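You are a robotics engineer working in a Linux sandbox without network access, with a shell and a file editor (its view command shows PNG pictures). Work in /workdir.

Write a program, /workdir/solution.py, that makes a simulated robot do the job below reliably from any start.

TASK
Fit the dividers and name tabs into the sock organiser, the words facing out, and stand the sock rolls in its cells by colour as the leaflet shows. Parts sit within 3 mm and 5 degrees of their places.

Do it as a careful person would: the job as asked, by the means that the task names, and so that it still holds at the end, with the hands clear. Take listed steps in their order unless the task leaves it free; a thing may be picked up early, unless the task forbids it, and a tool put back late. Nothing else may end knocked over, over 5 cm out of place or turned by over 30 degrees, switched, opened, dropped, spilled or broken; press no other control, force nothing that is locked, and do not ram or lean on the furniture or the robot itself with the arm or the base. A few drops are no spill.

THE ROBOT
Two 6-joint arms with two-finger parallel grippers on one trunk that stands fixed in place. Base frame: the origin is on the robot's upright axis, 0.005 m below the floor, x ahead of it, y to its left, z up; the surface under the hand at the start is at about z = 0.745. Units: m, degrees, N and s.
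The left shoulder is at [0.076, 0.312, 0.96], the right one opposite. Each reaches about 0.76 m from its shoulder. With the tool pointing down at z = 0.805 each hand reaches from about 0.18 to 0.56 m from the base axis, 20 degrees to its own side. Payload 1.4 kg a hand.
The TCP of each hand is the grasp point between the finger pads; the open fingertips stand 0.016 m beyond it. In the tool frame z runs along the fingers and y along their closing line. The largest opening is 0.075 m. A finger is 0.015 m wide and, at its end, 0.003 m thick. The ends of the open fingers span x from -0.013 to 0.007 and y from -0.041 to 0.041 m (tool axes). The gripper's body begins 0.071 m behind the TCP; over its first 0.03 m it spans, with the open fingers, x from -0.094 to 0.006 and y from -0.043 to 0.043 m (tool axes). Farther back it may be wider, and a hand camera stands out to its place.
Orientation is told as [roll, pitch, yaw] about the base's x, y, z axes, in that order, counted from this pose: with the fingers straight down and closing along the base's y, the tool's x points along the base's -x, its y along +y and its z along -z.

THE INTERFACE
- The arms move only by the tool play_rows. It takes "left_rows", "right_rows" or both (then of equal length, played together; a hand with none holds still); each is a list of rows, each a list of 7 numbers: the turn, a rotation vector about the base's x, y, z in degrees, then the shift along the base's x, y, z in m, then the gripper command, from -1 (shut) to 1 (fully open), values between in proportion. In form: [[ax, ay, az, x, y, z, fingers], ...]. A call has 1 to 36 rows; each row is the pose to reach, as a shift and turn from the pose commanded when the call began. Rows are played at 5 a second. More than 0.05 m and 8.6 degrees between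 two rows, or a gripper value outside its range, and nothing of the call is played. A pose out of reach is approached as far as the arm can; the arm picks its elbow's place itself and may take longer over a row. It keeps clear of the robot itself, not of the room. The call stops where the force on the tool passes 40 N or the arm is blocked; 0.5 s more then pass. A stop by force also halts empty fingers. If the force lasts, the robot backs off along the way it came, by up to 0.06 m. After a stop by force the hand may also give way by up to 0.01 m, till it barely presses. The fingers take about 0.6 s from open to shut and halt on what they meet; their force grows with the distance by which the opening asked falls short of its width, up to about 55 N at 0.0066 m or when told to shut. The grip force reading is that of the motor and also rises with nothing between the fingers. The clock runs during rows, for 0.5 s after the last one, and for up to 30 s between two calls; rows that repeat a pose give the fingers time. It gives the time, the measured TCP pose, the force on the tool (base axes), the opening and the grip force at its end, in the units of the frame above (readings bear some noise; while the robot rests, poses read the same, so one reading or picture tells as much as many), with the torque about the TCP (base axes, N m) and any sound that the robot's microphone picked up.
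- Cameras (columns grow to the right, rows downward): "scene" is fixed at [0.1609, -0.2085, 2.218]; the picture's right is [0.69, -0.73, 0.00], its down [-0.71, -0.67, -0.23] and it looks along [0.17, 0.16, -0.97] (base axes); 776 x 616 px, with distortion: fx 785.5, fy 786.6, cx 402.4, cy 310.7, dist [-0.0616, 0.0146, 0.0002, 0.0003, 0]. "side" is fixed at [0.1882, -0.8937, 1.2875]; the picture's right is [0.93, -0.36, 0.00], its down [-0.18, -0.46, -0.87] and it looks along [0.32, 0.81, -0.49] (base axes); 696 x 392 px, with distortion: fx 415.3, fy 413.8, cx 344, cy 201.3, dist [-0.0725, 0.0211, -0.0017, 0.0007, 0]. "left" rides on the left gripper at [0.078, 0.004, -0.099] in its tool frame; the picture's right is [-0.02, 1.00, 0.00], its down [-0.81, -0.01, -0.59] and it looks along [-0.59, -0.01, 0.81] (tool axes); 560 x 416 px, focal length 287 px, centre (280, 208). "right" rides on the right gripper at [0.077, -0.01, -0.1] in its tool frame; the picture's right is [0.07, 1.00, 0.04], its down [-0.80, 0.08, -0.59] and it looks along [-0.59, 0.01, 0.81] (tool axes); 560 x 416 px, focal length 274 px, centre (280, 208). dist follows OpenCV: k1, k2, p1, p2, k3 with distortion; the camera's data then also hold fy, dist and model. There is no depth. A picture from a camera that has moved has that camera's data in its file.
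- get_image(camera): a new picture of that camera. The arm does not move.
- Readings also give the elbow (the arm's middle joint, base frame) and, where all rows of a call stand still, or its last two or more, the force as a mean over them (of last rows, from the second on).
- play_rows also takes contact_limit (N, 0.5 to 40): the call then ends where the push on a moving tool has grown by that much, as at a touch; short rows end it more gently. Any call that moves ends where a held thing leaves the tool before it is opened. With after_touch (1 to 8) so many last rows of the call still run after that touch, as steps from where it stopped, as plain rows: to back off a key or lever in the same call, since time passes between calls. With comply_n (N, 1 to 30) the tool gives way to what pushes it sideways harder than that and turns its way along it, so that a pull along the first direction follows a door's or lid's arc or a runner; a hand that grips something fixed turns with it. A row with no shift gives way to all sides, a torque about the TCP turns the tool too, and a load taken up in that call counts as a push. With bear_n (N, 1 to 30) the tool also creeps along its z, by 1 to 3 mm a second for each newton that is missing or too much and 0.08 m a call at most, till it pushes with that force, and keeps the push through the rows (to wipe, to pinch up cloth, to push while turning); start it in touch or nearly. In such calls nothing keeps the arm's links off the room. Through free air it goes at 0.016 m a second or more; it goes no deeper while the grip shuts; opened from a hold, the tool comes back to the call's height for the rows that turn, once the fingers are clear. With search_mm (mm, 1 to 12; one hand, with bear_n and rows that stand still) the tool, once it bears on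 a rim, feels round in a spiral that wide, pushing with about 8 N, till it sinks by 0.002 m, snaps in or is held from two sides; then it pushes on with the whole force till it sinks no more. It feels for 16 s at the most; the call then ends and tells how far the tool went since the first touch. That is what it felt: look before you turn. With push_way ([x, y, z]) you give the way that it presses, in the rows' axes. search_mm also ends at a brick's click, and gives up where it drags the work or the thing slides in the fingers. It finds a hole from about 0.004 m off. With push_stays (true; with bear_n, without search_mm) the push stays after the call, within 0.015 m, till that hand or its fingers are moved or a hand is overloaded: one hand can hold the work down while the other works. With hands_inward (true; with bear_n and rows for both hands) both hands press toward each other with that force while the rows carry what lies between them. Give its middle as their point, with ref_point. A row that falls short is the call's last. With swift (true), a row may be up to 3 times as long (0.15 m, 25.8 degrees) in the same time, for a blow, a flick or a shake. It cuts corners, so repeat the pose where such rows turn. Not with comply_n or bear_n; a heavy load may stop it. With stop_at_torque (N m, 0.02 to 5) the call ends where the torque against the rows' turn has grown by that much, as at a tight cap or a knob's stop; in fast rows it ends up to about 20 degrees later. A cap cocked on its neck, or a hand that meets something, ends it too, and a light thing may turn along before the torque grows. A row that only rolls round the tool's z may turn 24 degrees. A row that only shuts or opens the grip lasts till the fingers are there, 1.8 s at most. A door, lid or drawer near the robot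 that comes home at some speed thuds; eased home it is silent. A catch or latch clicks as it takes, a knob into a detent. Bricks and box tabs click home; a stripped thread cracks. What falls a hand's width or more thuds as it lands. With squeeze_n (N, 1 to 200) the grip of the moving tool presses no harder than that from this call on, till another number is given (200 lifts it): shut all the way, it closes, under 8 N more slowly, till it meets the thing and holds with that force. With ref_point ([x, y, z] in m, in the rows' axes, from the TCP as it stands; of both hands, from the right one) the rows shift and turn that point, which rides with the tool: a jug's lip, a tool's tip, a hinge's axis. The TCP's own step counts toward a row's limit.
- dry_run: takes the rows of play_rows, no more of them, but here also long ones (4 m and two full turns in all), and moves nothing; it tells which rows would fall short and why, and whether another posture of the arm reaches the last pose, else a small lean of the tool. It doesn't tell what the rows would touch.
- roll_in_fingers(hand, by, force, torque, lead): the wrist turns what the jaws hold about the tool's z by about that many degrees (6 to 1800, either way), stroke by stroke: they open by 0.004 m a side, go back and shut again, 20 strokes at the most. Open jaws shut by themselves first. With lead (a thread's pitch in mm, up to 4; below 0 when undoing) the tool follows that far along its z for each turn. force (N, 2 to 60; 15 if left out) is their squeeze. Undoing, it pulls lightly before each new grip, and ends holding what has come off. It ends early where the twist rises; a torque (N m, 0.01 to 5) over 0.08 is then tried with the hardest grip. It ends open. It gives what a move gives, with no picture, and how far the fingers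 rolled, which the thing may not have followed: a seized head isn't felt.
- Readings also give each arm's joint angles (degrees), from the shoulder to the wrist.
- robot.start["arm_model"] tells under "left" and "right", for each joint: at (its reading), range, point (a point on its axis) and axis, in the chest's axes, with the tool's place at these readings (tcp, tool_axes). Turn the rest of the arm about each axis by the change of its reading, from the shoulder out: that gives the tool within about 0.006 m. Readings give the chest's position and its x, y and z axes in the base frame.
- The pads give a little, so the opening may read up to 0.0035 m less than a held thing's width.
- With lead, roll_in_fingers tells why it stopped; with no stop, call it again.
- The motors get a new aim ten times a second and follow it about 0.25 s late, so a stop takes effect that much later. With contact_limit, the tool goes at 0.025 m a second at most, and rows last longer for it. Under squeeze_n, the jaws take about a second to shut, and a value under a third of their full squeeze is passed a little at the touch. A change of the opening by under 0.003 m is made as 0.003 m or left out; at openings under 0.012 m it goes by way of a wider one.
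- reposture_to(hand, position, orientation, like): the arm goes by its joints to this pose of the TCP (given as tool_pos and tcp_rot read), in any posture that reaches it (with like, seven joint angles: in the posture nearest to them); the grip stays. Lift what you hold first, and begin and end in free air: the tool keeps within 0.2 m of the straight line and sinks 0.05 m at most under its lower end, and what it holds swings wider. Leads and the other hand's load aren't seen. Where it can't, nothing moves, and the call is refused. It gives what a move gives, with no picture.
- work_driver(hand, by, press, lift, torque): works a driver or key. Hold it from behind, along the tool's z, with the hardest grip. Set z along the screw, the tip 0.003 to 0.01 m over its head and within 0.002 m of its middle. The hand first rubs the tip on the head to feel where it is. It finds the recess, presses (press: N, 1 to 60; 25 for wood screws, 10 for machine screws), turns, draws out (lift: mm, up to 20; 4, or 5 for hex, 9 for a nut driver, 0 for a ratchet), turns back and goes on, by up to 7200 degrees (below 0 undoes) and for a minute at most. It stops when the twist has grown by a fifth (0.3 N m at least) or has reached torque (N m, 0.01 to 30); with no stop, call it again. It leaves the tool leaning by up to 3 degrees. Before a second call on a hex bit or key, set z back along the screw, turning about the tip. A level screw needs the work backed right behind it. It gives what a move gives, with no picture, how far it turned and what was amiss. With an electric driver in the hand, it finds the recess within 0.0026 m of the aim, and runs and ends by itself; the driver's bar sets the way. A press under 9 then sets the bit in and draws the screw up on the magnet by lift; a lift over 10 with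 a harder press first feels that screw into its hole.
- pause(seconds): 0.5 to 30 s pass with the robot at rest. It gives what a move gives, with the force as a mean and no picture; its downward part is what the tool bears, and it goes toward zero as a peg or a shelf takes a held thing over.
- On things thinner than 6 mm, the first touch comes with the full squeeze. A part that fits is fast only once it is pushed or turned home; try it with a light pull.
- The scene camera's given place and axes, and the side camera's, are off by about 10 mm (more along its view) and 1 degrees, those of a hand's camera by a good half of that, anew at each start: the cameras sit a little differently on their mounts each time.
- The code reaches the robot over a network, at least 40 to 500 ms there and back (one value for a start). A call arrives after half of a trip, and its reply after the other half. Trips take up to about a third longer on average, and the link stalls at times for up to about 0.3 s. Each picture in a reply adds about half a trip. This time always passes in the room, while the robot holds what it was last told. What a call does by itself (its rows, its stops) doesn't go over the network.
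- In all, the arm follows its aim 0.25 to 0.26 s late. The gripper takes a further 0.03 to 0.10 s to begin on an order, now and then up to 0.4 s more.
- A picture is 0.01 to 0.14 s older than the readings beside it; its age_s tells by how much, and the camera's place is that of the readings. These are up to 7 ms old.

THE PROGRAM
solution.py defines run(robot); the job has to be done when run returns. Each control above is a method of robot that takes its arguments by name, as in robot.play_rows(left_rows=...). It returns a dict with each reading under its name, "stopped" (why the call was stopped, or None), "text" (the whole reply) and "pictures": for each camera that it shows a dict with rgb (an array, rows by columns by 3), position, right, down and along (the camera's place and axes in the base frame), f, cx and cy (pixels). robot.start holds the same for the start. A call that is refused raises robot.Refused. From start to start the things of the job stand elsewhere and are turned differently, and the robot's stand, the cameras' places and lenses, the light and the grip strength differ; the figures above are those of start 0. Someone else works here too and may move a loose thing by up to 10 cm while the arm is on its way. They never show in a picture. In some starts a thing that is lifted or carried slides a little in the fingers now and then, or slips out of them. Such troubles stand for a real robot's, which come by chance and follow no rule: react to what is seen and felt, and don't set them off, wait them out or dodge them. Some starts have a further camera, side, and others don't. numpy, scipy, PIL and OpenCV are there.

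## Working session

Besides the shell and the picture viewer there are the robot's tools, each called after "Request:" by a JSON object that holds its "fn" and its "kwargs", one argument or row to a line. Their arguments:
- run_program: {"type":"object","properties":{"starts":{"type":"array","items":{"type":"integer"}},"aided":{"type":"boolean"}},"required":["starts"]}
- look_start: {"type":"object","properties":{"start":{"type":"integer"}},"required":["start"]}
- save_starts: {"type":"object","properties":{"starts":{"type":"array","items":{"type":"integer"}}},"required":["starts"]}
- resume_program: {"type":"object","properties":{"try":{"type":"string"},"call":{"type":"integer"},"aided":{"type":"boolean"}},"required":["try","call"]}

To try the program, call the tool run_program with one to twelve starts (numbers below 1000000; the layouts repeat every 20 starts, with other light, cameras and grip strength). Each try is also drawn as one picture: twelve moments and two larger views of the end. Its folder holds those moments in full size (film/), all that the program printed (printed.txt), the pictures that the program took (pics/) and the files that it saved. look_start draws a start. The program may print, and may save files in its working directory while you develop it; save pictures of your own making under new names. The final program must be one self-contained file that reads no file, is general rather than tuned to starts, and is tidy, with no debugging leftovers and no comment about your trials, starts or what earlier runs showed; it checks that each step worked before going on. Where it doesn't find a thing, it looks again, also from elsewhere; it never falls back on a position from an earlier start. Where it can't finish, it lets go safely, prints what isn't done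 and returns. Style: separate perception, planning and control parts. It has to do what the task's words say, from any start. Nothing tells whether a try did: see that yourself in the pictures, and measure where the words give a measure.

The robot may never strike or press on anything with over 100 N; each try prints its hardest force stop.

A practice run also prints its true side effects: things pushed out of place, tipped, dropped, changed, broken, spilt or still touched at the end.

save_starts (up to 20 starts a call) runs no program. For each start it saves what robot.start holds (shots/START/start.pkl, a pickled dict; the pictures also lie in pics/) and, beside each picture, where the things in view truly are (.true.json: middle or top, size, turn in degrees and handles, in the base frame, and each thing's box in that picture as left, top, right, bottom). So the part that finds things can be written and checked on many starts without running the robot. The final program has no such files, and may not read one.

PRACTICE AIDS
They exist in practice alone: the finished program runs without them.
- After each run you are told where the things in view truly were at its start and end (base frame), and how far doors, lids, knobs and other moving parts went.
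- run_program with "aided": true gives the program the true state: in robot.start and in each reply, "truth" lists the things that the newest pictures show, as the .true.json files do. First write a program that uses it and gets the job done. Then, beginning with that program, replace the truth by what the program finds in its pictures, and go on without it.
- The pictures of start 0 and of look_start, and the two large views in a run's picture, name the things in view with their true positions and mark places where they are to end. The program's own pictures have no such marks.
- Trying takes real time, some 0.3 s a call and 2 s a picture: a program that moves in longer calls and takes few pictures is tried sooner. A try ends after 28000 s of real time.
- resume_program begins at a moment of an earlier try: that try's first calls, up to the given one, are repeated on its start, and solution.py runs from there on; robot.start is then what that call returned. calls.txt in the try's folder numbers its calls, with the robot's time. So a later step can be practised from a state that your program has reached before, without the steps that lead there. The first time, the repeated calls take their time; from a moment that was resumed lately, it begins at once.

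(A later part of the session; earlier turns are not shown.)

```bash
cd /workdir && sed -n 901,1340p solution.py
```

```text
def is_gone(thing, views, scenery):
    """Whether the views show a thing's place well, but not the thing."""
    likeness, others = Thing(thing.kind, thing.shape, thing.pose), [other for other in scenery if other is not thing]
    fit = refine({likeness: (thing.pose, spread(1, 1, 1, 1, 1, 1))}, [(view, likeness) for view in views], others)
    return fit.expected() > 80 and fit.support()[0] < 0.3 and credence(likeness, views, others, fit) < PLAUSIBLE - 0.04


def clearances(thing, local, scenery):
    """How far points of a thing lie outside the table and all other things."""
    points = apply(thing.pose, local)
    apart = [other.shape.distance(apply(inv(other.pose), points), 0.01) for other in scenery if other is not thing]
    return np.min(apart + [points[:, 2] - TABLE], axis=0)


def overlap(thing, scenery):
    """The share of a thing that would lie inside others."""
    return np.mean(clearances(thing, thing.shape.core, scenery) < -0.5 * MM - thing.shape.WOBBLE)


def intrusion(thing, scenery):
    """How much deeper than the models' errors allow a thing would reach into the tray or the organiser."""
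    fixtures = [other for other in scenery if other.shape in (TRAY, ORGANISER)]
    return max(-clearances(thing, thing.shape.skin(0.002), fixtures).min() - MM - 2 * thing.shape.WOBBLE, 0)


def oddity(thing, scenery):
    """How much it speaks against a pose that the thing would lie inside other things, or on nothing."""
    return (3 * overlap(thing, scenery)
            + max(clearances(thing, thing.shape.skin(0.004), scenery).min() - 3 * MM, 0) / 0.03)


def lying_turns(shape, thorough):
    """The rotations in which a shape usually lies on a flat top, or all in which it can, as far as outlines differ."""
    upright, flat = np.eye(3)[None], rot(X * np.pi / 2)
    if shape is TAB:
        return spun(rot([0 * X, X * np.pi / 2, Y * np.pi / 2]), 10, 180)
    if shape is ROLL:
        return np.concatenate([upright, spun(flat, 10, 180)]) if thorough else upright
    if thorough:
        return np.concatenate([spun(upright, 1.5, 180), spun(flat, 2)])
    return rot(np.arange(-15, 16)[:, None] * DEG * Z)


def leads(shape, turns, charts, spots, radius, organiser, count):
    """Poses near some spots in which the charts may show a shape, the likeliest first."""
    tile, heights = 0.04, [1, 5, 9, 13, 17] if shape is TAB else [shape.corners[:, 2].max() / MM - 1]
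    centres = lattice(np.arange(-0.2, 0.3, tile) + tile / 2, np.arange(-0.6, 0.59, tile) + tile / 2, [0])
    poses, scores = [], []
    for centre in centres[cKDTree(spots[:, :2]).query(centres[:, :2])[0] < radius]:
        floors = [0, 8, 30, 52] if covers(organiser, centre, tile / 2) else [0]
        grid = lattice(*[np.arange(-tile / 2, tile / 2, 2 * MM)] * 2, np.unique(np.add.outer(floors, heights)) * MM)
        table = sum(chart.sweep(shape, turns, centre + grid, colourful=shape is TAB) for chart in charts)
        best = np.argsort(-table.max(axis=0))[:200]
        poses.append(pose(centre + grid[best], turns[table.argmax(axis=0)[best]]))
        scores.append(table.max(axis=0)[best])
    poses, scores = np.concatenate(poses), np.concatenate(scores)
    for _ in range(count):
        lead = poses[scores.argmax()]
        apart = shape.distance(apply(inv(lead), poses[:, :3, 3]), 0.03)
        scores[apart < 6 * MM + 0.25 * np.ptp(shape.corners[:, 1])] = 0
        yield lead


def pin_down(shape, lead, views, scenery):
    """Fits a shape, or the other divider's, to a lead in close views, however it lies; gives it with its credence."""
    results = []

    def attempt(shape, guess, doubt, count):
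        thing = Thing("", shape, guess)
        fit = (follow(thing, views, scenery, doubt, count) if count else
               refine({thing: (guess, doubt)}, [(view, thing) for view in views], scenery, (6, 3, 1.5)))
        trust = credence(thing, views, scenery, fit) - oddity(thing, scenery)
        results.append(((trust - Fit.CLUTTER) * fit.expected(), thing, trust))

    def best():
        return max(results, key=lambda result: result[0])[1:]

    if shape is TAB:
        turns, places = spun(turn_onto(directions(200), Z), 12), lead[:3, 3] + lattice(*[np.arange(-9, 10, 2) * MM] * 3)
        table = sum(Chart(view, []).sweep(shape, turns, places) for view in views)
        for row in np.argsort(-table.max(axis=1))[:20]:
            attempt(TAB, pose(places[table[row].argmax()], turns[row]), spread(4, 4, 4, 15, 15, 15), 0)
        for flipped in best()[0].pose @ pose(rotation=rot(np.eye(3) * np.pi)):
            attempt(TAB, flipped, spread(1, 1, 2, 5, 2, 2), 300)
        return best()
    attempt(shape, lead, spread(3, 3, 3, 2, 2, 2) if shape is ROLL else spread(20, 3, 3, 4, 1, 1.5), 3000)
    if best()[1] < PLAUSIBLE + 0.05:
        nearer = shifted(lead, 0.02 * unit(views[-1].pose[:3, 3] - lead[:3, 3]))
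        attempt(shape, nearer, spread(12, 12, 20, 35, 35, 35) if shape is ROLL else spread(20, 15, 15, 70, 7, 7), 30000)
    if shape is not ROLL:
        for _, board, _ in list(results):
            for kind, flip, shift in itertools.product((SHORT_DIVIDER, LONG_DIVIDER), (0, np.pi), (-1, 0, 1)):
                by_notch = shift * PITCH * MM * (1 if kind is shape else 0.5)
                attempt(kind, board.pose @ pose(by_notch * X, rot(flip * X)), spread(12, 0.7, 0.7, 2, 0.3, 0.3), 200)
    return best()


class Calibration:
    """Learns from located pictures where an arm's tool and camera truly are, in the tray's frame.

    Its unknowns: the pose of the arm's foot, the camera's seat, and each joint's zero, sag, play and ripple.
    doubt is about how far off the hand's place may still be, and bias how far the joints' errors move it.
    """

    FOOT, SEAT, ZERO, SAG, PLAY, SINE, COSINE = (slice(6 * k, 6 * k + 6) for k in range(7))
    MASSES = (0.0, 1.5, 1.0, 0.5, 0.4, 0.7)
    USUAL = np.r_[0, 0, 0, 0, -0.9, np.zeros(14), 0.045, 0, 0.62, 0.8, 0, -0.1, np.zeros(17)] * DEG
    DOUBT = np.r_[np.array([16, 14, 14]) * MM, np.array([0.2, 0.35, 1.2]) * DEG,
                  np.array([4, 4, 9]) * MM, np.array([0.4, 0.4, 0.4]) * DEG,
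                  np.array([0.1, 0.35, 0.4, 2.4, 1.3, 2.6]) * DEG,
                  np.array([0.01, 0.02, 0.02, 0.2, 0.2, 0.01]) * DEG,
                  np.array([0.04, 0.02, 0.02, 0.02, 0.02, 0.04]) * DEG,
                  np.tile([0.02, 0.09, 0.04, 0.1, 0.03, 0.04], 2) * DEG]
    SCATTER = spread(0.45, 0.45, 0.35, 0.06, 0.06, 0.07)
    TYPICAL = np.radians([0, 30, 10, -45, 0, 0])
    ENOUGH_PICTURES = 8

    def __init__(self, kinematics, base, seat):
        self.kinematics, self.first_foot, self.first_seat = kinematics, base @ pose(kinematics.foot), seat
        self.values, self.covariance = self.USUAL.copy(), np.diag(self.DOUBT ** 2)
        self.pictures = []
        self._sum_up()

    def _base(self, values):
        return nudged(self.first_foot, values[..., self.FOOT]) @ pose(-self.kinematics.foot)

    @property
    def base(self):
        """The frame in which the arm's readings hold."""
        return self._base(self.values)

    @property
    def seat(self):
        """The camera's pose in the tool's frame."""
        return nudged(self.first_seat, self.values[self.SEAT])

    def _sum_up(self):
        self.doubt = np.sqrt(np.diag(self._covariances(self.TYPICAL[None], 0.0)[0])[:3].max())
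        unmoved = self.values * np.r_[0, 0, 0, 1, 1, 0, np.ones(len(self.values) - 6)]
        self.bias = gap(*(self._tool(values, self.TYPICAL, 0.0) for values in (unmoved, 0 * unmoved)))[0]

    def stray(self, q):
        """How much farther off the hand may be near full stretch, where a biased arm's readings grow unreliable."""
        return np.maximum(self.bias + self.doubt / 2 - 0.02 * self.kinematics.bend(q), 0)

    def _stray_covariance(self, q):
        return np.diag(np.repeat([(0.5 * self.stray(q)) ** 2, 0], 3))

    def _loads(self, q):
        frames = self.kinematics.frames(q)
        middles = [(a[..., :3, 3] + b[..., :3, 3]) / 2 for a, b in zip(frames, frames[1:])]
        middles[5] = frames[5][..., :3, 3] - 0.08 * frames[5][..., :3, 2]
        loads = []
        for j, axis in enumerate(Kinematics.AXES):
            lever = sum(m * (c - frames[j][..., :3, 3]) for m, c in zip(self.MASSES[j:], middles[j:]))
            loads.append((np.cross(lever, -9.81 * Z) * (frames[j][..., :3, :3] @ axis)).sum(axis=-1))
        return np.stack(loads, axis=-1)

    def _errors(self, values, q, play=0.0):
        return (values[..., self.ZERO] + values[..., self.SAG] * self._loads(q) + values[..., self.PLAY] * play
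                + values[..., self.SINE] * np.sin(2 * q) + values[..., self.COSINE] * np.cos(2 * q))

    def _tool(self, values, q, play):
        return self._base(values) @ self.kinematics.forward(q + self._errors(values, q, play))

    def _cameras(self, q, play):
        """The camera's poses at readings q, and their change with each unknown."""
        values = (self.values + np.vstack([0 * self.DOUBT, np.diag(self.DOUBT) * 0.01]))[:, None]
        cameras = self._tool(values, q, play) @ nudged(self.first_seat, values[..., self.SEAT])
        return cameras[0], np.moveaxis(between(cameras[0], cameras[1:]), 0, -1) / (self.DOUBT * 0.01)

    def tool(self, q, play=0.0):
        return self._tool(self.values, q, play)

    def frames(self, q):
        return [self.base @ frame for frame in self.kinematics.frames(q + self._errors(self.values, q))]

    def _covariances(self, q, play):
        changes = self._cameras(q, play)[1]
        return changes @ self.covariance @ np.swapaxes(changes, 1, 2) + self.SCATTER

    def camera(self, q, play):
        """The camera's expected pose and its covariance."""
        return self.tool(q, play) @ self.seat, self._covariances(q[None], play)[0] + self._stray_covariance(q)

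    def worth(self, q):
        """How much a picture from each of these postures would teach."""
        return np.linalg.slogdet(self._covariances(q, 0.0))[1]

    def joints(self, tools):
        """The readings at which the tool truly has these poses, and the room left to the arm's limits."""
        true, reached = self.kinematics.inverse(inv(self.base) @ tools)
        q = true - self._errors(self.values, true - self.values[self.ZERO])
        return q, np.where(reached, self.kinematics.room(q), -1.0)

    def learn_picture(self, q, play, camera, covariance):
        self.pictures.append((q, play, camera, np.linalg.inv(covariance + self.SCATTER + self._stray_covariance(q))))
        self._solve()

    def change_frame(self, change):
        """Carries all that was learnt over into the frame of a tray that has been moved."""
        self.first_foot = change @ self.first_foot
        self.pictures = [(q, play, change @ camera, weight) for q, play, camera, weight in self.pictures]

    def _solve(self):
        q, play, seen, weights = map(np.array, zip(*self.pictures))
        for turn in range(3):
            normal = np.diag(self.DOUBT ** -2.0)
            slope = normal @ (self.USUAL - self.values)
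            cameras, changes = self._cameras(q, play)
            misses = between(cameras, seen)
            trust = 1 / (1 + min(turn, 1) * np.einsum("ni,nij,nj->n", misses, weights, misses) / 25)
            weighted = np.swapaxes(changes, 1, 2) @ weights * trust[:, None, None]
            normal += (weighted @ changes).sum(axis=0)
            slope += np.einsum("nij,nj->i", weighted, misses)
            self.covariance = np.linalg.inv(normal)
            self.values = self.values + self.covariance @ slope
        self._sum_up()


# =============================================================================
# Planning: free space, routes and places to look from
# =============================================================================

class Ground:
    """For every height, how far each spot is sideways from the things that stand higher."""

    CELL = 1.5 * MM
    CORNER, CELLS = np.array([-0.3, -0.66]), np.array([480, 880])

    def __init__(self, things):
        self.heights = np.full(self.CELLS, TABLE, np.float32)
        for thing in things:
            for piece, planes in zip(thing.shape.pieces, thing.shape.planes):
                self._raise(apply(thing.pose, piece), planes @ inv(thing.pose))

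    def _raise(self, corners, planes):
        low, high = self.cell(corners.min(axis=0)), self.cell(corners.max(axis=0))
        window = tuple(slice(a, b + 1) for a, b in zip(low, high))
        spots = np.moveaxis(np.mgrid[window], 0, -1) * self.CELL + self.CORNER
        slack = 0.5 * self.CELL * np.hypot(planes[:, 0], planes[:, 1])
        upward = planes[:, 2] >= 0
        at = (slack - spots @ planes[:, :2].T - planes[:, 3]) / (planes[:, 2] + np.where(upward, 1e-6, -1e-6))
        top, bottom = at[..., upward].min(axis=-1), at[..., ~upward].max(axis=-1)
        self.heights[window] = np.maximum(self.heights[window], np.where(top >= bottom, top, TABLE))

    def cell(self, points):
        index = np.clip(np.rint((points[..., :2] - self.CORNER) / self.CELL), 0, self.CELLS - 1).astype(int)
        return index[..., 0], index[..., 1]

    def height(self, points):
        return self.heights[self.cell(points)]

    def _layers(self):
        levels = np.rint(self.heights / MM)
        steps = np.unique(levels)
        layers = [cv2.convertScaleAbs(cv2.distanceTransform((levels < step).astype(np.uint8), cv2.DIST_L2, 5), alpha=4)
                  for step in steps]
        return steps * MM, np.array(layers + [np.full_like(layers[0], 255)])

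    def clearance(self, points, headroom):
        """Each point's sideways distance from whatever comes within the headroom below it."""
        steps, layers = self._layers
        return layers[(np.searchsorted(steps, points[..., 2] - headroom), *self.cell(points))] * (self.CELL / 4)

    def open_to(self, eyes, target):
        """Which of the eyes have a free line of sight to a point."""
        along = target + unit(eyes - target)[..., None, :] * np.arange(3, 150, 2)[:, None] * MM
        return np.all(self.height(along) < along[..., 2], axis=-1)


@functools.cache
def finger_points():
    """Points on both shut fingers, close together near their ends, and the way that each goes as they open."""
    fine, coarse = FINGERS[1].skin(0.004), FINGERS[1].skin(0.009)
    one = np.concatenate([fine[fine[:, 2] > -0.02], coarse[coarse[:, 2] <= -0.02]])
    return np.concatenate([one, one * (1, -1, 1)]), np.repeat([Y / 2, -Y / 2], len(one), axis=0)


def body_points(seat):
    """Points on the palm and the camera, in the tool's axes."""
    housing = lattice([-14, 0, 14], [-14, 0, 14], [-25, -12, 1, 14]) * MM
    return np.concatenate([PALM.skin(0.018), apply(seat, housing), np.linspace((0, 0, -0.12), seat[:3, 3], 8)])


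def arm_balls(frames):
    """Centres of balls of 55 mm radius that together cover an arm and its hand."""
    at = [frame[..., :3, 3] for frame in frames]
    forearm, motor = (frames[2] @ (0.06, 0, 0.06, 1))[..., :3], (frames[3] @ (0.07, 0, -0.074, 1))[..., :3]
    links = [np.linspace(a, b, n, axis=-2) for a, b, n in ((at[1], at[2], 6), (forearm, at[3], 5), (at[4], motor, 2))]
    hand = np.array([(-50, 0, -150), (55, 0, -110), (-70, 25, -75), (-70, -25, -75),
                     (-10, 25, -35), (-10, -25, -35)]) * MM
    return np.concatenate(links + [carried(frames[6], hand)], axis=-2)


def to_shelf(points):
    """How far points in the base frame are from the shelf that carries the arms."""
    low, high = SHELF.bounds[0]
    return np.maximum(low - points, points - high).max(axis=-1)


class Space:
    """The room that one arm has among the things, the robot's shelf and the other arm.

    The leaflet and other things stand beyond the tray, so the tool passes FRONT only straight toward a part.
    Parts may be unfound or moved, so hands cruise above the height of the tallest, and a load, which may slide, higher.
    """

    LEAST_ROOM = 2.5 * DEG
    FRONT = 0.2

    def __init__(self, calibration, ground, others=np.zeros((0, 3))):
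        self.calibration, self.ground, self.others = calibration, ground, cKDTree(others)
        self.cruise = 0.078 + 2.5 * calibration.doubt

    def finger_clearance(self, tools, opening, headroom=1.5 * MM):
        shut, outward = finger_points()
        return self.ground.clearance(carried(tools, shut + np.multiply.outer(opening, outward)), headroom).min(axis=-1)

    def body_clearance(self, tools, headroom=1.5 * MM):
        """The palm's and the camera's least distance from anything, less an allowance for their rough shapes."""
        points = carried(tools, body_points(self.calibration.seat))
        by_base = apply(inv(self.calibration.base), points)
        to_stem = np.hypot(*np.moveaxis(by_base[..., :2] - self.calibration.kinematics.foot[:2], -1, 0)) - 0.06
        to_front = np.maximum(tools[..., 0, 3:], self.FRONT + 0.02) + 0.05 - points[..., 0]
        around = [self.ground.clearance(points, headroom + 5 * MM),
                  to_shelf(by_base) - 6 * MM, to_stem - 6 * MM, to_front]
        return np.min(around, axis=(0, -1)) - 4 * MM

    def arm_clearance(self, q, load=np.zeros((0, 3))):
        """The least distance of this arm, and of its load's points, from the other arm."""
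        frames = self.calibration.frames(q)
        balls = np.concatenate([arm_balls(frames), carried(frames[6], load[::8])], axis=-2)
        return self.others.query(balls)[0].min(axis=-1) - 0.115

    def clearance(self, q, opening, load=np.zeros((0, 3)), headroom=10 * MM):
        tools = self.calibration.tool(q)
        of_load = self.ground.clearance(carried(tools, load), headroom).min(axis=-1, initial=1.0)
        return np.min([self.finger_clearance(tools, opening, headroom), self.body_clearance(tools, headroom), of_load,
                       self.arm_clearance(q, load), self.FRONT + 0.035 - tools[..., 0, 3]], axis=0)

    def gate(self, tool):
        """The pose from which a tool goes straight out to one beyond the front, or None if there is no need."""
        if tool[0, 3] < self.FRONT + 0.01:
            return None
        inward = (apply(self.calibration.base, self.calibration.kinematics.foot) - tool[:3, 3]) * (1, 1, 0)
        return shifted(tool, inward / inward[0] * (self.FRONT - tool[0, 3]) + 0.015 * Z)

    def lowest(self, tools, load=np.zeros((0, 3))):
        """The height of the lowest point of an open hand and of its load."""
        shut, outward = finger_points()
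        points = np.concatenate([(shut + WIDEST * outward)[::9], body_points(self.calibration.seat)[::3], load[::3]])
        return carried(tools, points)[..., 2].min(axis=-1)

    def is_easy(self, q):
        """Which postures keep well away from the joints' limits and from the robot's trunk."""
        kinematics = self.calibration.kinematics
        outward = q[:, 0] * np.sign(kinematics.foot[1])
        over_shelf = np.all(to_shelf(arm_balls(kinematics.frames(q))[:, 6:13]) > 0.04, axis=1)
        return (kinematics.room(q) > self.LEAST_ROOM) & (q[:, 1] > -25 * DEG) & (outward > -78 * DEG) & over_shelf

    def _toll(self, a, b, ends, opening, load):
        """The cost of a tight or low straight way between two postures; less is asked near the route's ends."""
        q = np.linspace(a, b, int(np.abs(b - a).max() / DEG / 1.5) + 2)
        tools = self.calibration.tool(q)
        distances, angles = gap(ends[:, None], tools)
        aside = np.linalg.norm(tools[:, :2, 3] - ends[:, None, :2, 3], axis=-1) + 0.05 * angles
        wanted = np.minimum((self.lowest(ends, load)[:, None] + aside - 0.01).min(axis=0),
                            self.cruise + 0.035 * (len(load) > 0))
        share = np.clip((distances + 0.1 * angles).min(axis=0) / 0.05, 0, 1)
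        q, margin = q[share > 0.25], share[share > 0.25] * 0.016
        safety = (self.clearance(q, opening, load, margin[:, None]) / margin).min() if len(q) else 1
        return (6 * max(1 - safety, 0) + 100 * max((wanted - self.lowest(tools, load)).max(), 0)
                if safety > 0.3 else np.inf)

    def _waypoints(self, start, goal):
        lifts = lattice([0, 0.03, 0.07], [0], [0.015, 0.045, 0.09])
        lifted, room = self.calibration.joints(shifted(self.calibration.tool(np.array([start, goal]))[:, None], lifts))
        raises = np.radians([(0, -up, fold, (up - fold) / 2, 0, 0)
                             for up, fold in ((4, 0), (8, 0), (4, -10), (14, 2), (25, 10))])
        raised = np.linspace(start, goal, 3)[:, None] + raises
        aloft = [q * (1, 0, 0, 0, 0, 1) + np.radians([0, 5, -15, -20, 0, 0]) for q in (start, goal)]
        astray = np.linspace(start, goal, 30) + CHANCE.normal(size=(30, 6)) * 15 * DEG
        q = np.concatenate([lifted[room > 0], *raised, aloft, astray])
        return q[self.is_easy(q)]

    def route(self, start, goal, opening, load):
        """Joint vectors that lead freely to the goal, or None. Links between waypoints are checked only when needed."""
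        if self.arm_clearance(goal, load) < 0:
            return None
        ends, between_them = self.calibration.tool(np.array([start, goal])), self._waypoints(start, goal)
        nodes = np.vstack([start, goal, between_them[self.clearance(between_them, opening, load) > 2 * MM]])
        costs = np.abs(nodes[:, None] - nodes).max(axis=-1) + 0.15
        checked, best = set(), (np.inf, None)
        while len(checked) < (150 if best[1] is None else 25):
            totals, previous = dijkstra(costs, indices=1, return_predecessors=True)
            if totals[0] >= best[0] - 0.1:
                break
            path = [0]
            while path[-1] != 1:
                path.append(previous[path[-1]])
            for a, b in zip(path, path[1:]):
                if frozenset((a, b)) not in checked:
                    checked.add(frozenset((a, b)))
                    costs[[a, b], [b, a]] += self._toll(nodes[a], nodes[b], ends, opening, load)
            best = min(best, (costs[path[:-1], path[1:]].sum(), nodes[path[1:]]), key=lambda option: option[0])
        return best[1]

    def viewpoints(self, target, distances, count=3000):
        """Postures, and their cameras' poses, that show a point in the free part of the picture."""
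        rise, around = np.arcsin(CHANCE.uniform(0.45, 1, count)), CHANCE.uniform(0, 2 * np.pi, count)
        turns = (rot(around[:, None] * Z) @ rot(-(np.pi / 2 + rise)[:, None] * Y)
                 @ rot(CHANCE.uniform(0, 2 * np.pi, (count, 1)) * Z))
        cameras = pose(target - turns[:, :, 2] * CHANCE.uniform(*distances, (count, 1)),
                       turns @ rot(-CHANCE.uniform(14, 22, (count, 1)) * DEG * X))
        tools = cameras @ inv(self.calibration.seat)
        q, room = self.calibration.joints(tools)
        usable = ((room > 2 * self.LEAST_ROOM) & self.is_easy(q) & (abs(q[:, 4]) < 55 * DEG)
                  & (self.calibration.stray(q) < MM))
        usable &= (self.lowest(tools) > self.cruise) & self.ground.open_to(cameras[:, :3, 3], target)
        return q[usable], cameras[usable]

    def first_clear(self, q, opening, margin):
        """The first of the postures that keeps this far from everything."""
        for first in range(0, len(q), 40):
            batch = q[first:first + 40]
            clear = self.clearance(batch, opening, headroom=margin) > margin
            if clear.any():
                return batch[clear.argmax()]
        return None


# =============================================================================
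# Planning: grips, and moves that bring a part to its place
# =============================================================================

def pinches(shape, closing, angles, spots, ahead=6, fee=0):
    """Tool poses, widths and weaknesses of grips that close along one axis of a part, with spots ahead of the TCP."""
```

```bash
cd /workdir && sed -n 1341,1760p solution.py
```

```text
    forward = -Z if closing[2] == 0 else Y
    turns = np.c_[np.cross(closing, forward), closing, forward] @ rot(np.multiply.outer(angles, Y) * DEG)
    grips = (pose(spots[:, None] * MM, turns) @ pose(-ahead * MM * Z)).reshape(-1, 4, 4)
    width, skin, holds = np.ptp(shape.corners @ closing), shape.skin(0.002), []
    for side in (-1, 1):
        flat = carried(inv(grips), skin[skin @ closing * side > width / 2 - 0.3 * MM])[..., ::2] / MM
        touched = np.all((flat > (-8, -12)) & (flat < (5.5, 14.5)), axis=-1, keepdims=True)
        count = touched.sum(axis=1, keepdims=True) + 1e-9
        scatter = ((flat - (flat * touched).sum(axis=1, keepdims=True) / count) ** 2 * touched / count).sum(axis=(1, 2))
        holds.append(np.sqrt(scatter) + 1e-3)
    hold = np.min(holds, axis=0)
    weakness = fee + (4 / hold) ** 2 + (np.linalg.norm(grips[:, :3, 3], axis=1) / 0.06) ** 2
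    return grips[hold > 2.4], np.full(len(grips), width)[hold > 2.4], weakness[hold > 2.4]


class Handling:
    """How one kind of part may be held and set down.

    twins: the turns that leave it looking the same
    rests: the rotations in which it lies still on a flat top
    lift: how far it has to rise to be free
    releases: the heights and leans from which it may be let go, with their costs
    makeshifts: further releases, for where those won't do
    tumbles: yet more, from which it falls onto its side
    probes: how far (mm) along and across it to aim aside if it is held up

    A grip across the part's narrowest way lines it up best, so the others cost more for its last move.
    """

    def __init__(self, families, twins, rests, lift, releases, makeshifts, squeeze, probes=(), tumbles=()):
        self.grips, self.widths, self.weakness = map(np.concatenate, zip(*families))
        self.twins, self.rests, self.lift, self.squeeze = pose(rotation=twins), rests, lift, squeeze
        self.releases, self.makeshifts, self.tumbles = releases, makeshifts, list(tumbles)
        self.probes = [level(along * MM, across * MM, 0, 0) for along, across in ((0, 0), *probes)]
        self.last_fees = 12.0 * (self.widths > self.widths.min() + MM)

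    def all_releases(self, place):
        return self.releases + (self.makeshifts if is_upright(place) else self.tumbles)


def is_upright(place):
    return place[2, 2] > 0.9


@functools.cache
def handling(shape):
    def falls(*heights):
        return [(height * MM, 0.0, height / 2.5 if shape is ROLL else (height / 8) ** 2) for height in heights]

    def leans(*options):
        return [(height * MM, side * lean * DEG, fee) for height, lean, fee in options for side in (-1, 1)]

    upright = np.eye(3)[None]
    if shape is ROLL:
        spots = lattice([0], [0], [25, 22, 18, 8])
        seen_aslant = pinches(ROLL, Y, np.r_[-90:-69:10, -65:-29:5, -20:11:10], spots)
        seen_end_on = pinches(ROLL, Y, [20, 30, 40], spots, fee=0.6)
        return Handling([seen_aslant, seen_end_on], spun(rot([0 * X, np.pi * X]), 10),
                        np.concatenate([upright, spun(rot(X * np.pi / 2), 45, 180)]), 0.072,
                        falls(0, 3), falls(6, 9, 13, 18), 20)
    if shape is TAB:
        angles = np.r_[-180:-60:15, -60:-30:5, -30:30:15, 30:60:5, 60:180:15]
        by_ends = [pinches(TAB, s * X, angles, lattice([0], [-4, -2, -0.7, 0.7, 2, 4], [2, 5, 7, 9]), 16)
                   for s in (-1, 1)]
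        by_ridge = [pinches(TAB, s * X, np.arange(-45, 46, 5), lattice([0], [-2, 2], [10.5, 11.5, 12.5, 13.5]), 16, 2)
                    for s in (-1, 1)]
        by_faces = [pinches(TAB, s * Y, np.arange(0, 360, 10), lattice([-9, 0, 9], [0], [6])) for s in (-1, 1)]
        return Handling(by_ends + by_ridge + by_faces, upright, spun(rot([X * np.pi / 2, -X * np.pi / 2]), 45), 0.045,
                        falls(0, 3, 6, 9), falls(11, 13) + leans((0, 4, 1), (4, 7, 2.5), (7, 10, 4)), 25,
                        [(0, 1.3), (0, -1.3), (0, 2.6), (0, -2.6)], leans((2.5, 10, 1), (4.5, 20, 2), (6, 30, 4)))
    by_depth = [pinches(shape, Y, np.arange(-60, 41, 10), lattice(np.arange(-80, 81, 10), [0], [z]), fee=fee)
                for z, fee in ((-3, 0), (6, 0.25), (14, 0.5))]
    return Handling(by_depth, spun(upright, 180), upright[:0], 0.052,
                    falls(0) + leans((28, 4, 5), (28, 7, 6.5)), falls(5, 10, 15), 200,
                    [(1.4, 0), (-1.4, 0), (0, 1.2), (0, -1.2), (2.8, 0), (-2.8, 0)])


@dataclass
class Stance:
    """Where a tool takes or leaves a part, how wide its fingers are there, and the free pose above."""
    cost: float
    tool: np.ndarray
    opening: float
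    hover: np.ndarray


@dataclass
class Move:
    arm: object
    grip: np.ndarray
    width: float
    take: Stance
    leave: Stance
    place: np.ndarray


def stances(space, ways, grips, widths, place, releases=((0.0, 0.0, 0.0),), twins=None):
    """The best stance for each grip of a part at a place, as one stance of arrays; impossible ones cost infinitely."""
    heights, leans, fees = np.transpose(releases)[:, :, None, None, None]
    twins = ways.twins if twins is None else twins
    tools = shifted(place @ pose(rotation=rot(X * leans)), heights * Z) @ twins[:, None] @ grips
    closing = tools[..., :3, 1]
    hovers = shifted(tools, unit(Z - closing[..., 2:] * closing) * (ways.lift - heights))
    costs = fees[..., 0] + 0.5 * (1 + tools[..., 2, 2]) + 3 * closing[..., 2] ** 2
    costs[(tools[..., 2, 2] > -0.3) | (abs(closing[..., 2]) > 0.72)] = np.inf
    openings = np.broadcast_to(widths, costs.shape).copy()

    def joint_room(some):
        q, room = space.calibration.joints(np.array([tools[some], hovers[some]]))
        costs[some] += space.calibration.stray(q).max(axis=0) / (2 * MM)
        return np.where((np.abs(q[0] - q[1]).max(axis=1) < 40 * DEG) & space.is_easy(q[0]), room.min(axis=0), -1)

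    def open_fingers(some):
        choices = np.minimum(openings[some] + 2 * MM * np.array([[10], [7], [4.5], [3]]), WIDEST)
        lane = np.array([tools[some], 0.7 * tools[some] + 0.3 * hovers[some]])
        slack = np.array([np.minimum(space.finger_clearance(lane, wide).min(axis=0), (wide - openings[some]) / 2)
                          for wide in choices])
        openings[some] = choices[slack.argmax(axis=0), np.arange(slack.shape[1])]
        return slack.max(axis=0)

    demands = [(joint_room, Space.LEAST_ROOM, 4 * DEG),
               (lambda some: space.body_clearance(tools[some]), MM, 2 * MM),
               (lambda some: space.body_clearance(shifted(hovers[some], 6 * MM * Z)), 3 * MM, 2 * MM),
               (lambda some: space.finger_clearance(tools[some], openings[some]), MM, 1.5 * MM),
               (open_fingers, MM, 3 * MM)]
    for measure, least, ample in demands:
        left = np.argwhere(np.isfinite(costs))
        for first in range(0, len(left), 300):
            batch = tuple(left[first:first + 300].T)
            leeway = measure(batch)
            costs[batch] += np.where(leeway > least, (ample / np.maximum(leeway, least)) ** 2, np.inf)
    best = costs.reshape(-1, len(grips)).argmin(axis=0), np.arange(len(grips))
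    return Stance(*(values.reshape((-1, len(grips)) + values.shape[3:])[best]
                    for values in (costs, tools, openings, hovers)))


def one_of(many, index):
    return Stance(many.cost[index], many.tool[index], many.opening[index], many.hover[index])


def spare_places(shape, ground, count=6):
    """Free poses in which a part can wait: on the tray's posts or in its racks, and on well spread, roomy spots."""
    places, skin = holders(shape), shape.skin(0.006)
    bare = Ground([Thing("tray", TRAY, pose())])
    places = [place for place in places
              if np.all(ground.height(apply(place, skin * 1.2)) == bare.height(apply(place, skin * 1.2)))]
    spots = lattice(np.arange(-0.13, 0.131, 0.005), np.arange(-0.39, 0.391, 0.005), [0.0])
    room = ground.clearance(spots, -MM) - np.linalg.norm(shape.corners[:, :2], axis=1).max()
    apart = np.full(len(spots), 0.2)
    for _ in range(count):
        best = np.argmax(np.minimum(room, 0.028) * apart * (1 - abs(spots[:, 1]) - spots[:, 0]))
        apart = np.minimum(apart, np.linalg.norm(spots - spots[best], axis=1))
        for turn in handling(shape).rests:
            place = pose(spots[best] - (shape.corners @ turn[2]).min() * Z, turn)
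            if ground.clearance(apply(place, skin), -MM).min() > 6 * MM:
                places.append(place)
    return places


def alike(a, b):
    """How much (0 to 1) two poses of a tool resemble each other."""
    distance, angle = gap(a, b)
    return 1 / (1 + (distance / 0.015) ** 2 + (angle / 0.3) ** 2)


class Planner:
    """Finds the next move that brings a part toward its place, by way of spare places if one grip won't do."""

    PER_MOVE = 3.0

    def __init__(self, part, spaces):
        self.part, self.spaces, self.ways = part, spaces, handling(part.shape)
        self.ground, self.shunned = next(iter(spaces.values())).ground, []
        self.weakness = np.array([self.ways.weakness + self._fouls(space) for space in spaces.values()])
        self.takes = self._stances(part.pose)
        self.effort = (self._costs(self.takes) + self.weakness).min()

    def _fouls(self, space):
        points = carried(self.ways.grips, body_points(space.calibration.seat))
        gaps = self.part.shape.distance(points.reshape(-1, 3), 0.02).reshape(points.shape[:2])
        return np.where(gaps.min(axis=1) > 0.01, 0, np.inf)

    def _stances(self, place, *releases):
        of_arms = [stances(space, self.ways, self.ways.grips, self.ways.widths, place, *releases)
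                   for space in self.spaces.values()]
        for many, tool in itertools.product(of_arms, self.shunned):
            many.cost += 1.5 * alike(tool, many.tool)
        return of_arms

    @staticmethod
    def _costs(of_arms):
        return np.array([many.cost for many in of_arms])

    def shun(self, moves):
        """Makes the grips and places dearer that are like those of some moves which failed."""
        for move in moves:
            self.shunned.append(move.leave.tool)
            self.weakness[list(self.spaces).index(move.arm)] += alike(move.grip, self.ways.grips)

    def _best_move(self, places, leaves, onward):
        totals = (self._costs(self.takes) + self.weakness + np.array([self._costs(many) for many in leaves])
                  + np.reshape(onward, (-1, 1, 1)))
        place, arm, grip = np.unravel_index(totals.argmin(), totals.shape)
        return totals.min(), Move(list(self.spaces)[arm], self.ways.grips[grip], self.ways.widths[grip],
                                  one_of(self.takes[arm], grip), one_of(leaves[place][arm], grip), places[place])

    def move_aside(self):
        places = spare_places(self.part.shape, self.ground)
        places = [place for place in places if gap(place, self.part.pose)[0] > 0.04]
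        if not places:
            return None
        cost, move = self._best_move(places, [self._stances(place) for place in places], np.zeros(len(places)))
        return move if np.isfinite(cost) else None

    def _last_stances(self, goal):
        for releases in (self.ways.releases, self.ways.all_releases(goal)):
            of_arms = self._stances(goal, releases)
            for many in of_arms:
                many.cost += self.ways.last_fees
            if (self._costs(of_arms) + self.weakness).min() < 2 * self.PER_MOVE:
                break
        return of_arms

    def move_to(self, goal):
        places, leaves = [goal], [self._last_stances(goal)]
        cost, move = self._best_move(places, leaves, [0])
        floor = self.effort + (self._costs(leaves[0]) + self.weakness).min()
        if cost > floor + self.PER_MOVE:
            for place in spare_places(self.part.shape, self.ground):
                places.append(place)
                leaves.append(self._stances(place, self.ways.releases[:None if is_upright(place) else 1]))
            costs = np.array([self._costs(many) for many in leaves])
            onward = np.r_[0, np.full(len(places) - 1, np.inf)]
            for _ in range(2):
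                in_hand = (costs + onward[:, None, None]).min(axis=0) + self.weakness + self.PER_MOVE
                onward = np.minimum(onward, (costs + in_hand).min(axis=(1, 2)))
            cost, move = self._best_move(places, leaves, onward)
            if cost > floor + 4 * self.PER_MOVE:
                leaves[1:] = [self._stances(place, self.ways.all_releases(place)) for place in places[1:]]
                cost, move = self._best_move(places, leaves, onward)
        return move if np.isfinite(cost) else None


STOCK = {"short divider": (0, -0.22, 0), "long divider": (0, -0.3, 0),
         "name tab": (0, -0.41, 0), "sock roll": (0.05, 0.3, 0)}


@dataclass(eq=False)
class Slot:
    """One place that the leaflet shows, in the organiser's frame."""
    kind: str
    shape: Shape
    pose: np.ndarray
    colour: str
    where: str

    def __str__(self):
        return f"{self.colour} {self.kind} {self.where}".strip()


def leaflet():
    """The leaflet's slots in the order of its steps."""
    columns = (("left", PITCH), ("middle", 0.0), ("right", -PITCH))
    slots = [Slot("short divider", SHORT_DIVIDER, level(x * MM, 0, 0.03, np.pi / 2), "", f"in the {name} grooves")
             for name, x in zip(("far", "middle", "near"), ROW_GAPS[::-1])]
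    slots += [Slot("long divider", LONG_DIVIDER, level(0, y * MM, 0.03, 0), "", f"in the {name} grooves")
              for name, y in zip(("left", "right"), COLUMN_GAPS[::-1])]
    slots += [Slot("name tab", TAB, level(-0.1355, y * MM, 0.0437, -np.pi / 2), colour, f"before the {name} column")
              for colour, (name, y) in zip(("yellow", "orange", "green"), columns)]
    for (name, y), far, near in zip(columns, ("blue", "red", "teal"), ("yellow", "white", "pink")):
        slots += [Slot("sock roll", ROLL, level((1.5 - row) * PITCH * MM, y * MM, 0.039, 0), colour,
                       f"in row {row + 1} of the {name} column") for row, colour in enumerate((far, far, near, near))]
    return slots


def holders(shape):
    """The poses in which a part hangs on one of the tray's posts or stands in one of its racks."""
    perches = [level(x * MM, y * MM, 0.0174, s * np.pi / 2) for x, y in POSTS for s in (-1, 1)]
    return {TAB: perches, ROLL: []}.get(shape, [level(0, y * MM, 0.022, 0) for y in RACKS])


class Scene:
    """What is known of the things on the table. A part that isn't found has the pose near which it is expected.

    upsets counts how often the tray or the organiser has been found moved.
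    """

    def __init__(self, slots):
        self.tray, self.organiser = Thing("tray", TRAY, pose()), Thing("organiser", ORGANISER, pose())
        self.parts = [Thing(slot.kind, slot.shape, pose(STOCK[slot.kind]), slot.colour, found=False) for slot in slots]
        self.upsets = 0
        self._ground, self._hunch = (None, None), self.organiser.pose

    def standing(self, *but):
        return [thing for thing in [self.tray, self.organiser] + self.parts if thing.found and thing not in but]

    def missing(self, *shapes):
        return [part for part in self.parts if not part.found and (not shapes or part.shape in shapes)]

    def contents(self):
        return [part for part in self.parts if part.found and covers(self.organiser, part.pose[:3, 3])]

    def ground(self, *but):
        things = self.standing(*but)
        state = np.array([thing.pose for thing in things]).tobytes()
        if self._ground[0] != state:
            self._ground = (state, Ground(things))
        return self._ground[1]

    def move_organiser(self, seen):
        """Takes in a sighting of the organiser, which carries its contents. A small shift has to be seen repeatedly."""
        hunch = blend(self._hunch, seen, 1 if ORGANISER.travel(self._hunch, seen) > 3 * MM else 0.25)
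        self._hunch = place = level(*hunch[:2, 3], 0, heading(hunch))
        if ORGANISER.travel(self.organiser.pose, place) > 1.2 * MM:
            for part in self.contents():
                part.pose = place @ inv(self.organiser.pose) @ part.pose
            self.organiser.pose = place
            self.upsets += 1

    def change_frame(self, change):
        """Goes over to the frame of a tray that has been moved; only what lies beside it gets a new pose."""
        for part in self.parts:
            if not covers(self.tray, part.pose[:3, 3]):
                part.pose = change @ part.pose
        self.upsets += 1

    def strike_off(self, parts, views):
        """Gives, and counts as missing, the parts outside the organiser that close views show gone from their place."""
        gone = [part for part in parts if part.found and part not in self.contents()
                and is_gone(part, [view for view in views if gap(view.pose, part.pose)[0] < 0.32], self.standing())]
        for part in gone:
            part.found = False
        return gone


# =============================================================================
# Control: the arms
# =============================================================================

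class Setback(Exception):
    """A step didn't go as planned; the job looks again and makes a new plan."""


@contextlib.contextmanager
def tolerated():
    """Reports a setback and goes on."""
    try:
        yield
    except Setback as setback:
        print(f"Setback: {setback}.")


class Arm:
    """Moves one arm by its joints' readings and tells where its tool truly is."""

    ROWS_PER_CALL = 36
    SLACK = 0.15 * DEG
    FRICTION = np.radians([0.16, 0.45, 0.18, 0.25, 0.26, 0.2])

    def __init__(self, robot, side):
        self.robot, self.side, self.reply = robot, side, robot.start
        self.kinematics = Kinematics(robot.start, side)
        self.read_seat, self.calibration = inv(self.read_tool) @ View(robot.start["pictures"][side]).told, None
        self.q = self.aim = self.kinematics.inverse(self.read_tool)[0]
        self.play, self.droop = np.zeros(6), np.zeros(3)
        self.grip = self.opening
        self.load, self.held = None, None

    def __str__(self):
        return f"{self.side} hand"

    def reading(self, name):
        return self.reply[f"{self.side}_{name}"]

    @property
    def read_tool(self):
        turn = Rotation.from_euler("xyz", self.reading("tcp_rot"), degrees=True).as_matrix()
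        return pose(self.reading("tool_pos"), turn @ TOOL_DOWN)

    @property
    def tool(self):
        return self.calibration.tool(self.q, self.play)

    @property
    def opening(self):
        return self.reading("width")

    def hand(self):
        return hand_parts(self.tool, self.opening)

    def links(self):
        return arm_parts(self.calibration.frames(self.q), self.tool @ self.calibration.seat)

    def _note(self, reply):
        """Takes in the readings of a reply; the tool's pose refines the coarsely told joint angles."""
        self.reply = reply
        coarse = self.kinematics.from_reading(self.reading("joint angles"))
        tools = self.kinematics.forward(coarse + np.vstack([np.zeros(6), np.eye(6)]) * 0.1 * DEG)
        scale = np.repeat([0.1 * MM, 0.1 * DEG], 3)
        change = (between(tools[0], tools[1:]) / scale).T
        fine = np.linalg.solve(change.T @ change + 0.3 * np.eye(6),
                               change.T @ (between(tools[0], self.read_tool) / scale))
        self._turn_to(coarse + fine * 0.1 * DEG)

    def note_picture(self, view):
        """Takes in where the camera is read to be, since the arm still creeps a little after a call."""
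        self._turn_to(self.kinematics.inverse(view.told @ inv(self.read_seat))[0])

    def _turn_to(self, q):
        self.q, self.play = q, np.clip(self.play + (q - self.q) / self.SLACK, -1, 1)

    def send(self, aims, **options):
        """Plays one row for each joint vector; gives the reason if the call was stopped."""
        aims = np.atleast_2d(aims)
        for first in range(0, len(aims), self.ROWS_PER_CALL):
            batch = aims[first:first + self.ROWS_PER_CALL]
            start, tools = self.kinematics.forward(self.aim), self.kinematics.forward(batch)
            rows = np.c_[rotvec(tools[:, :3, :3] @ start[:3, :3].T) / DEG, tools[:, :3, 3] - start[:3, 3],
                         np.full(len(batch), np.clip(2 * self.grip / WIDEST - 1, -1, 1))]
            try:
```

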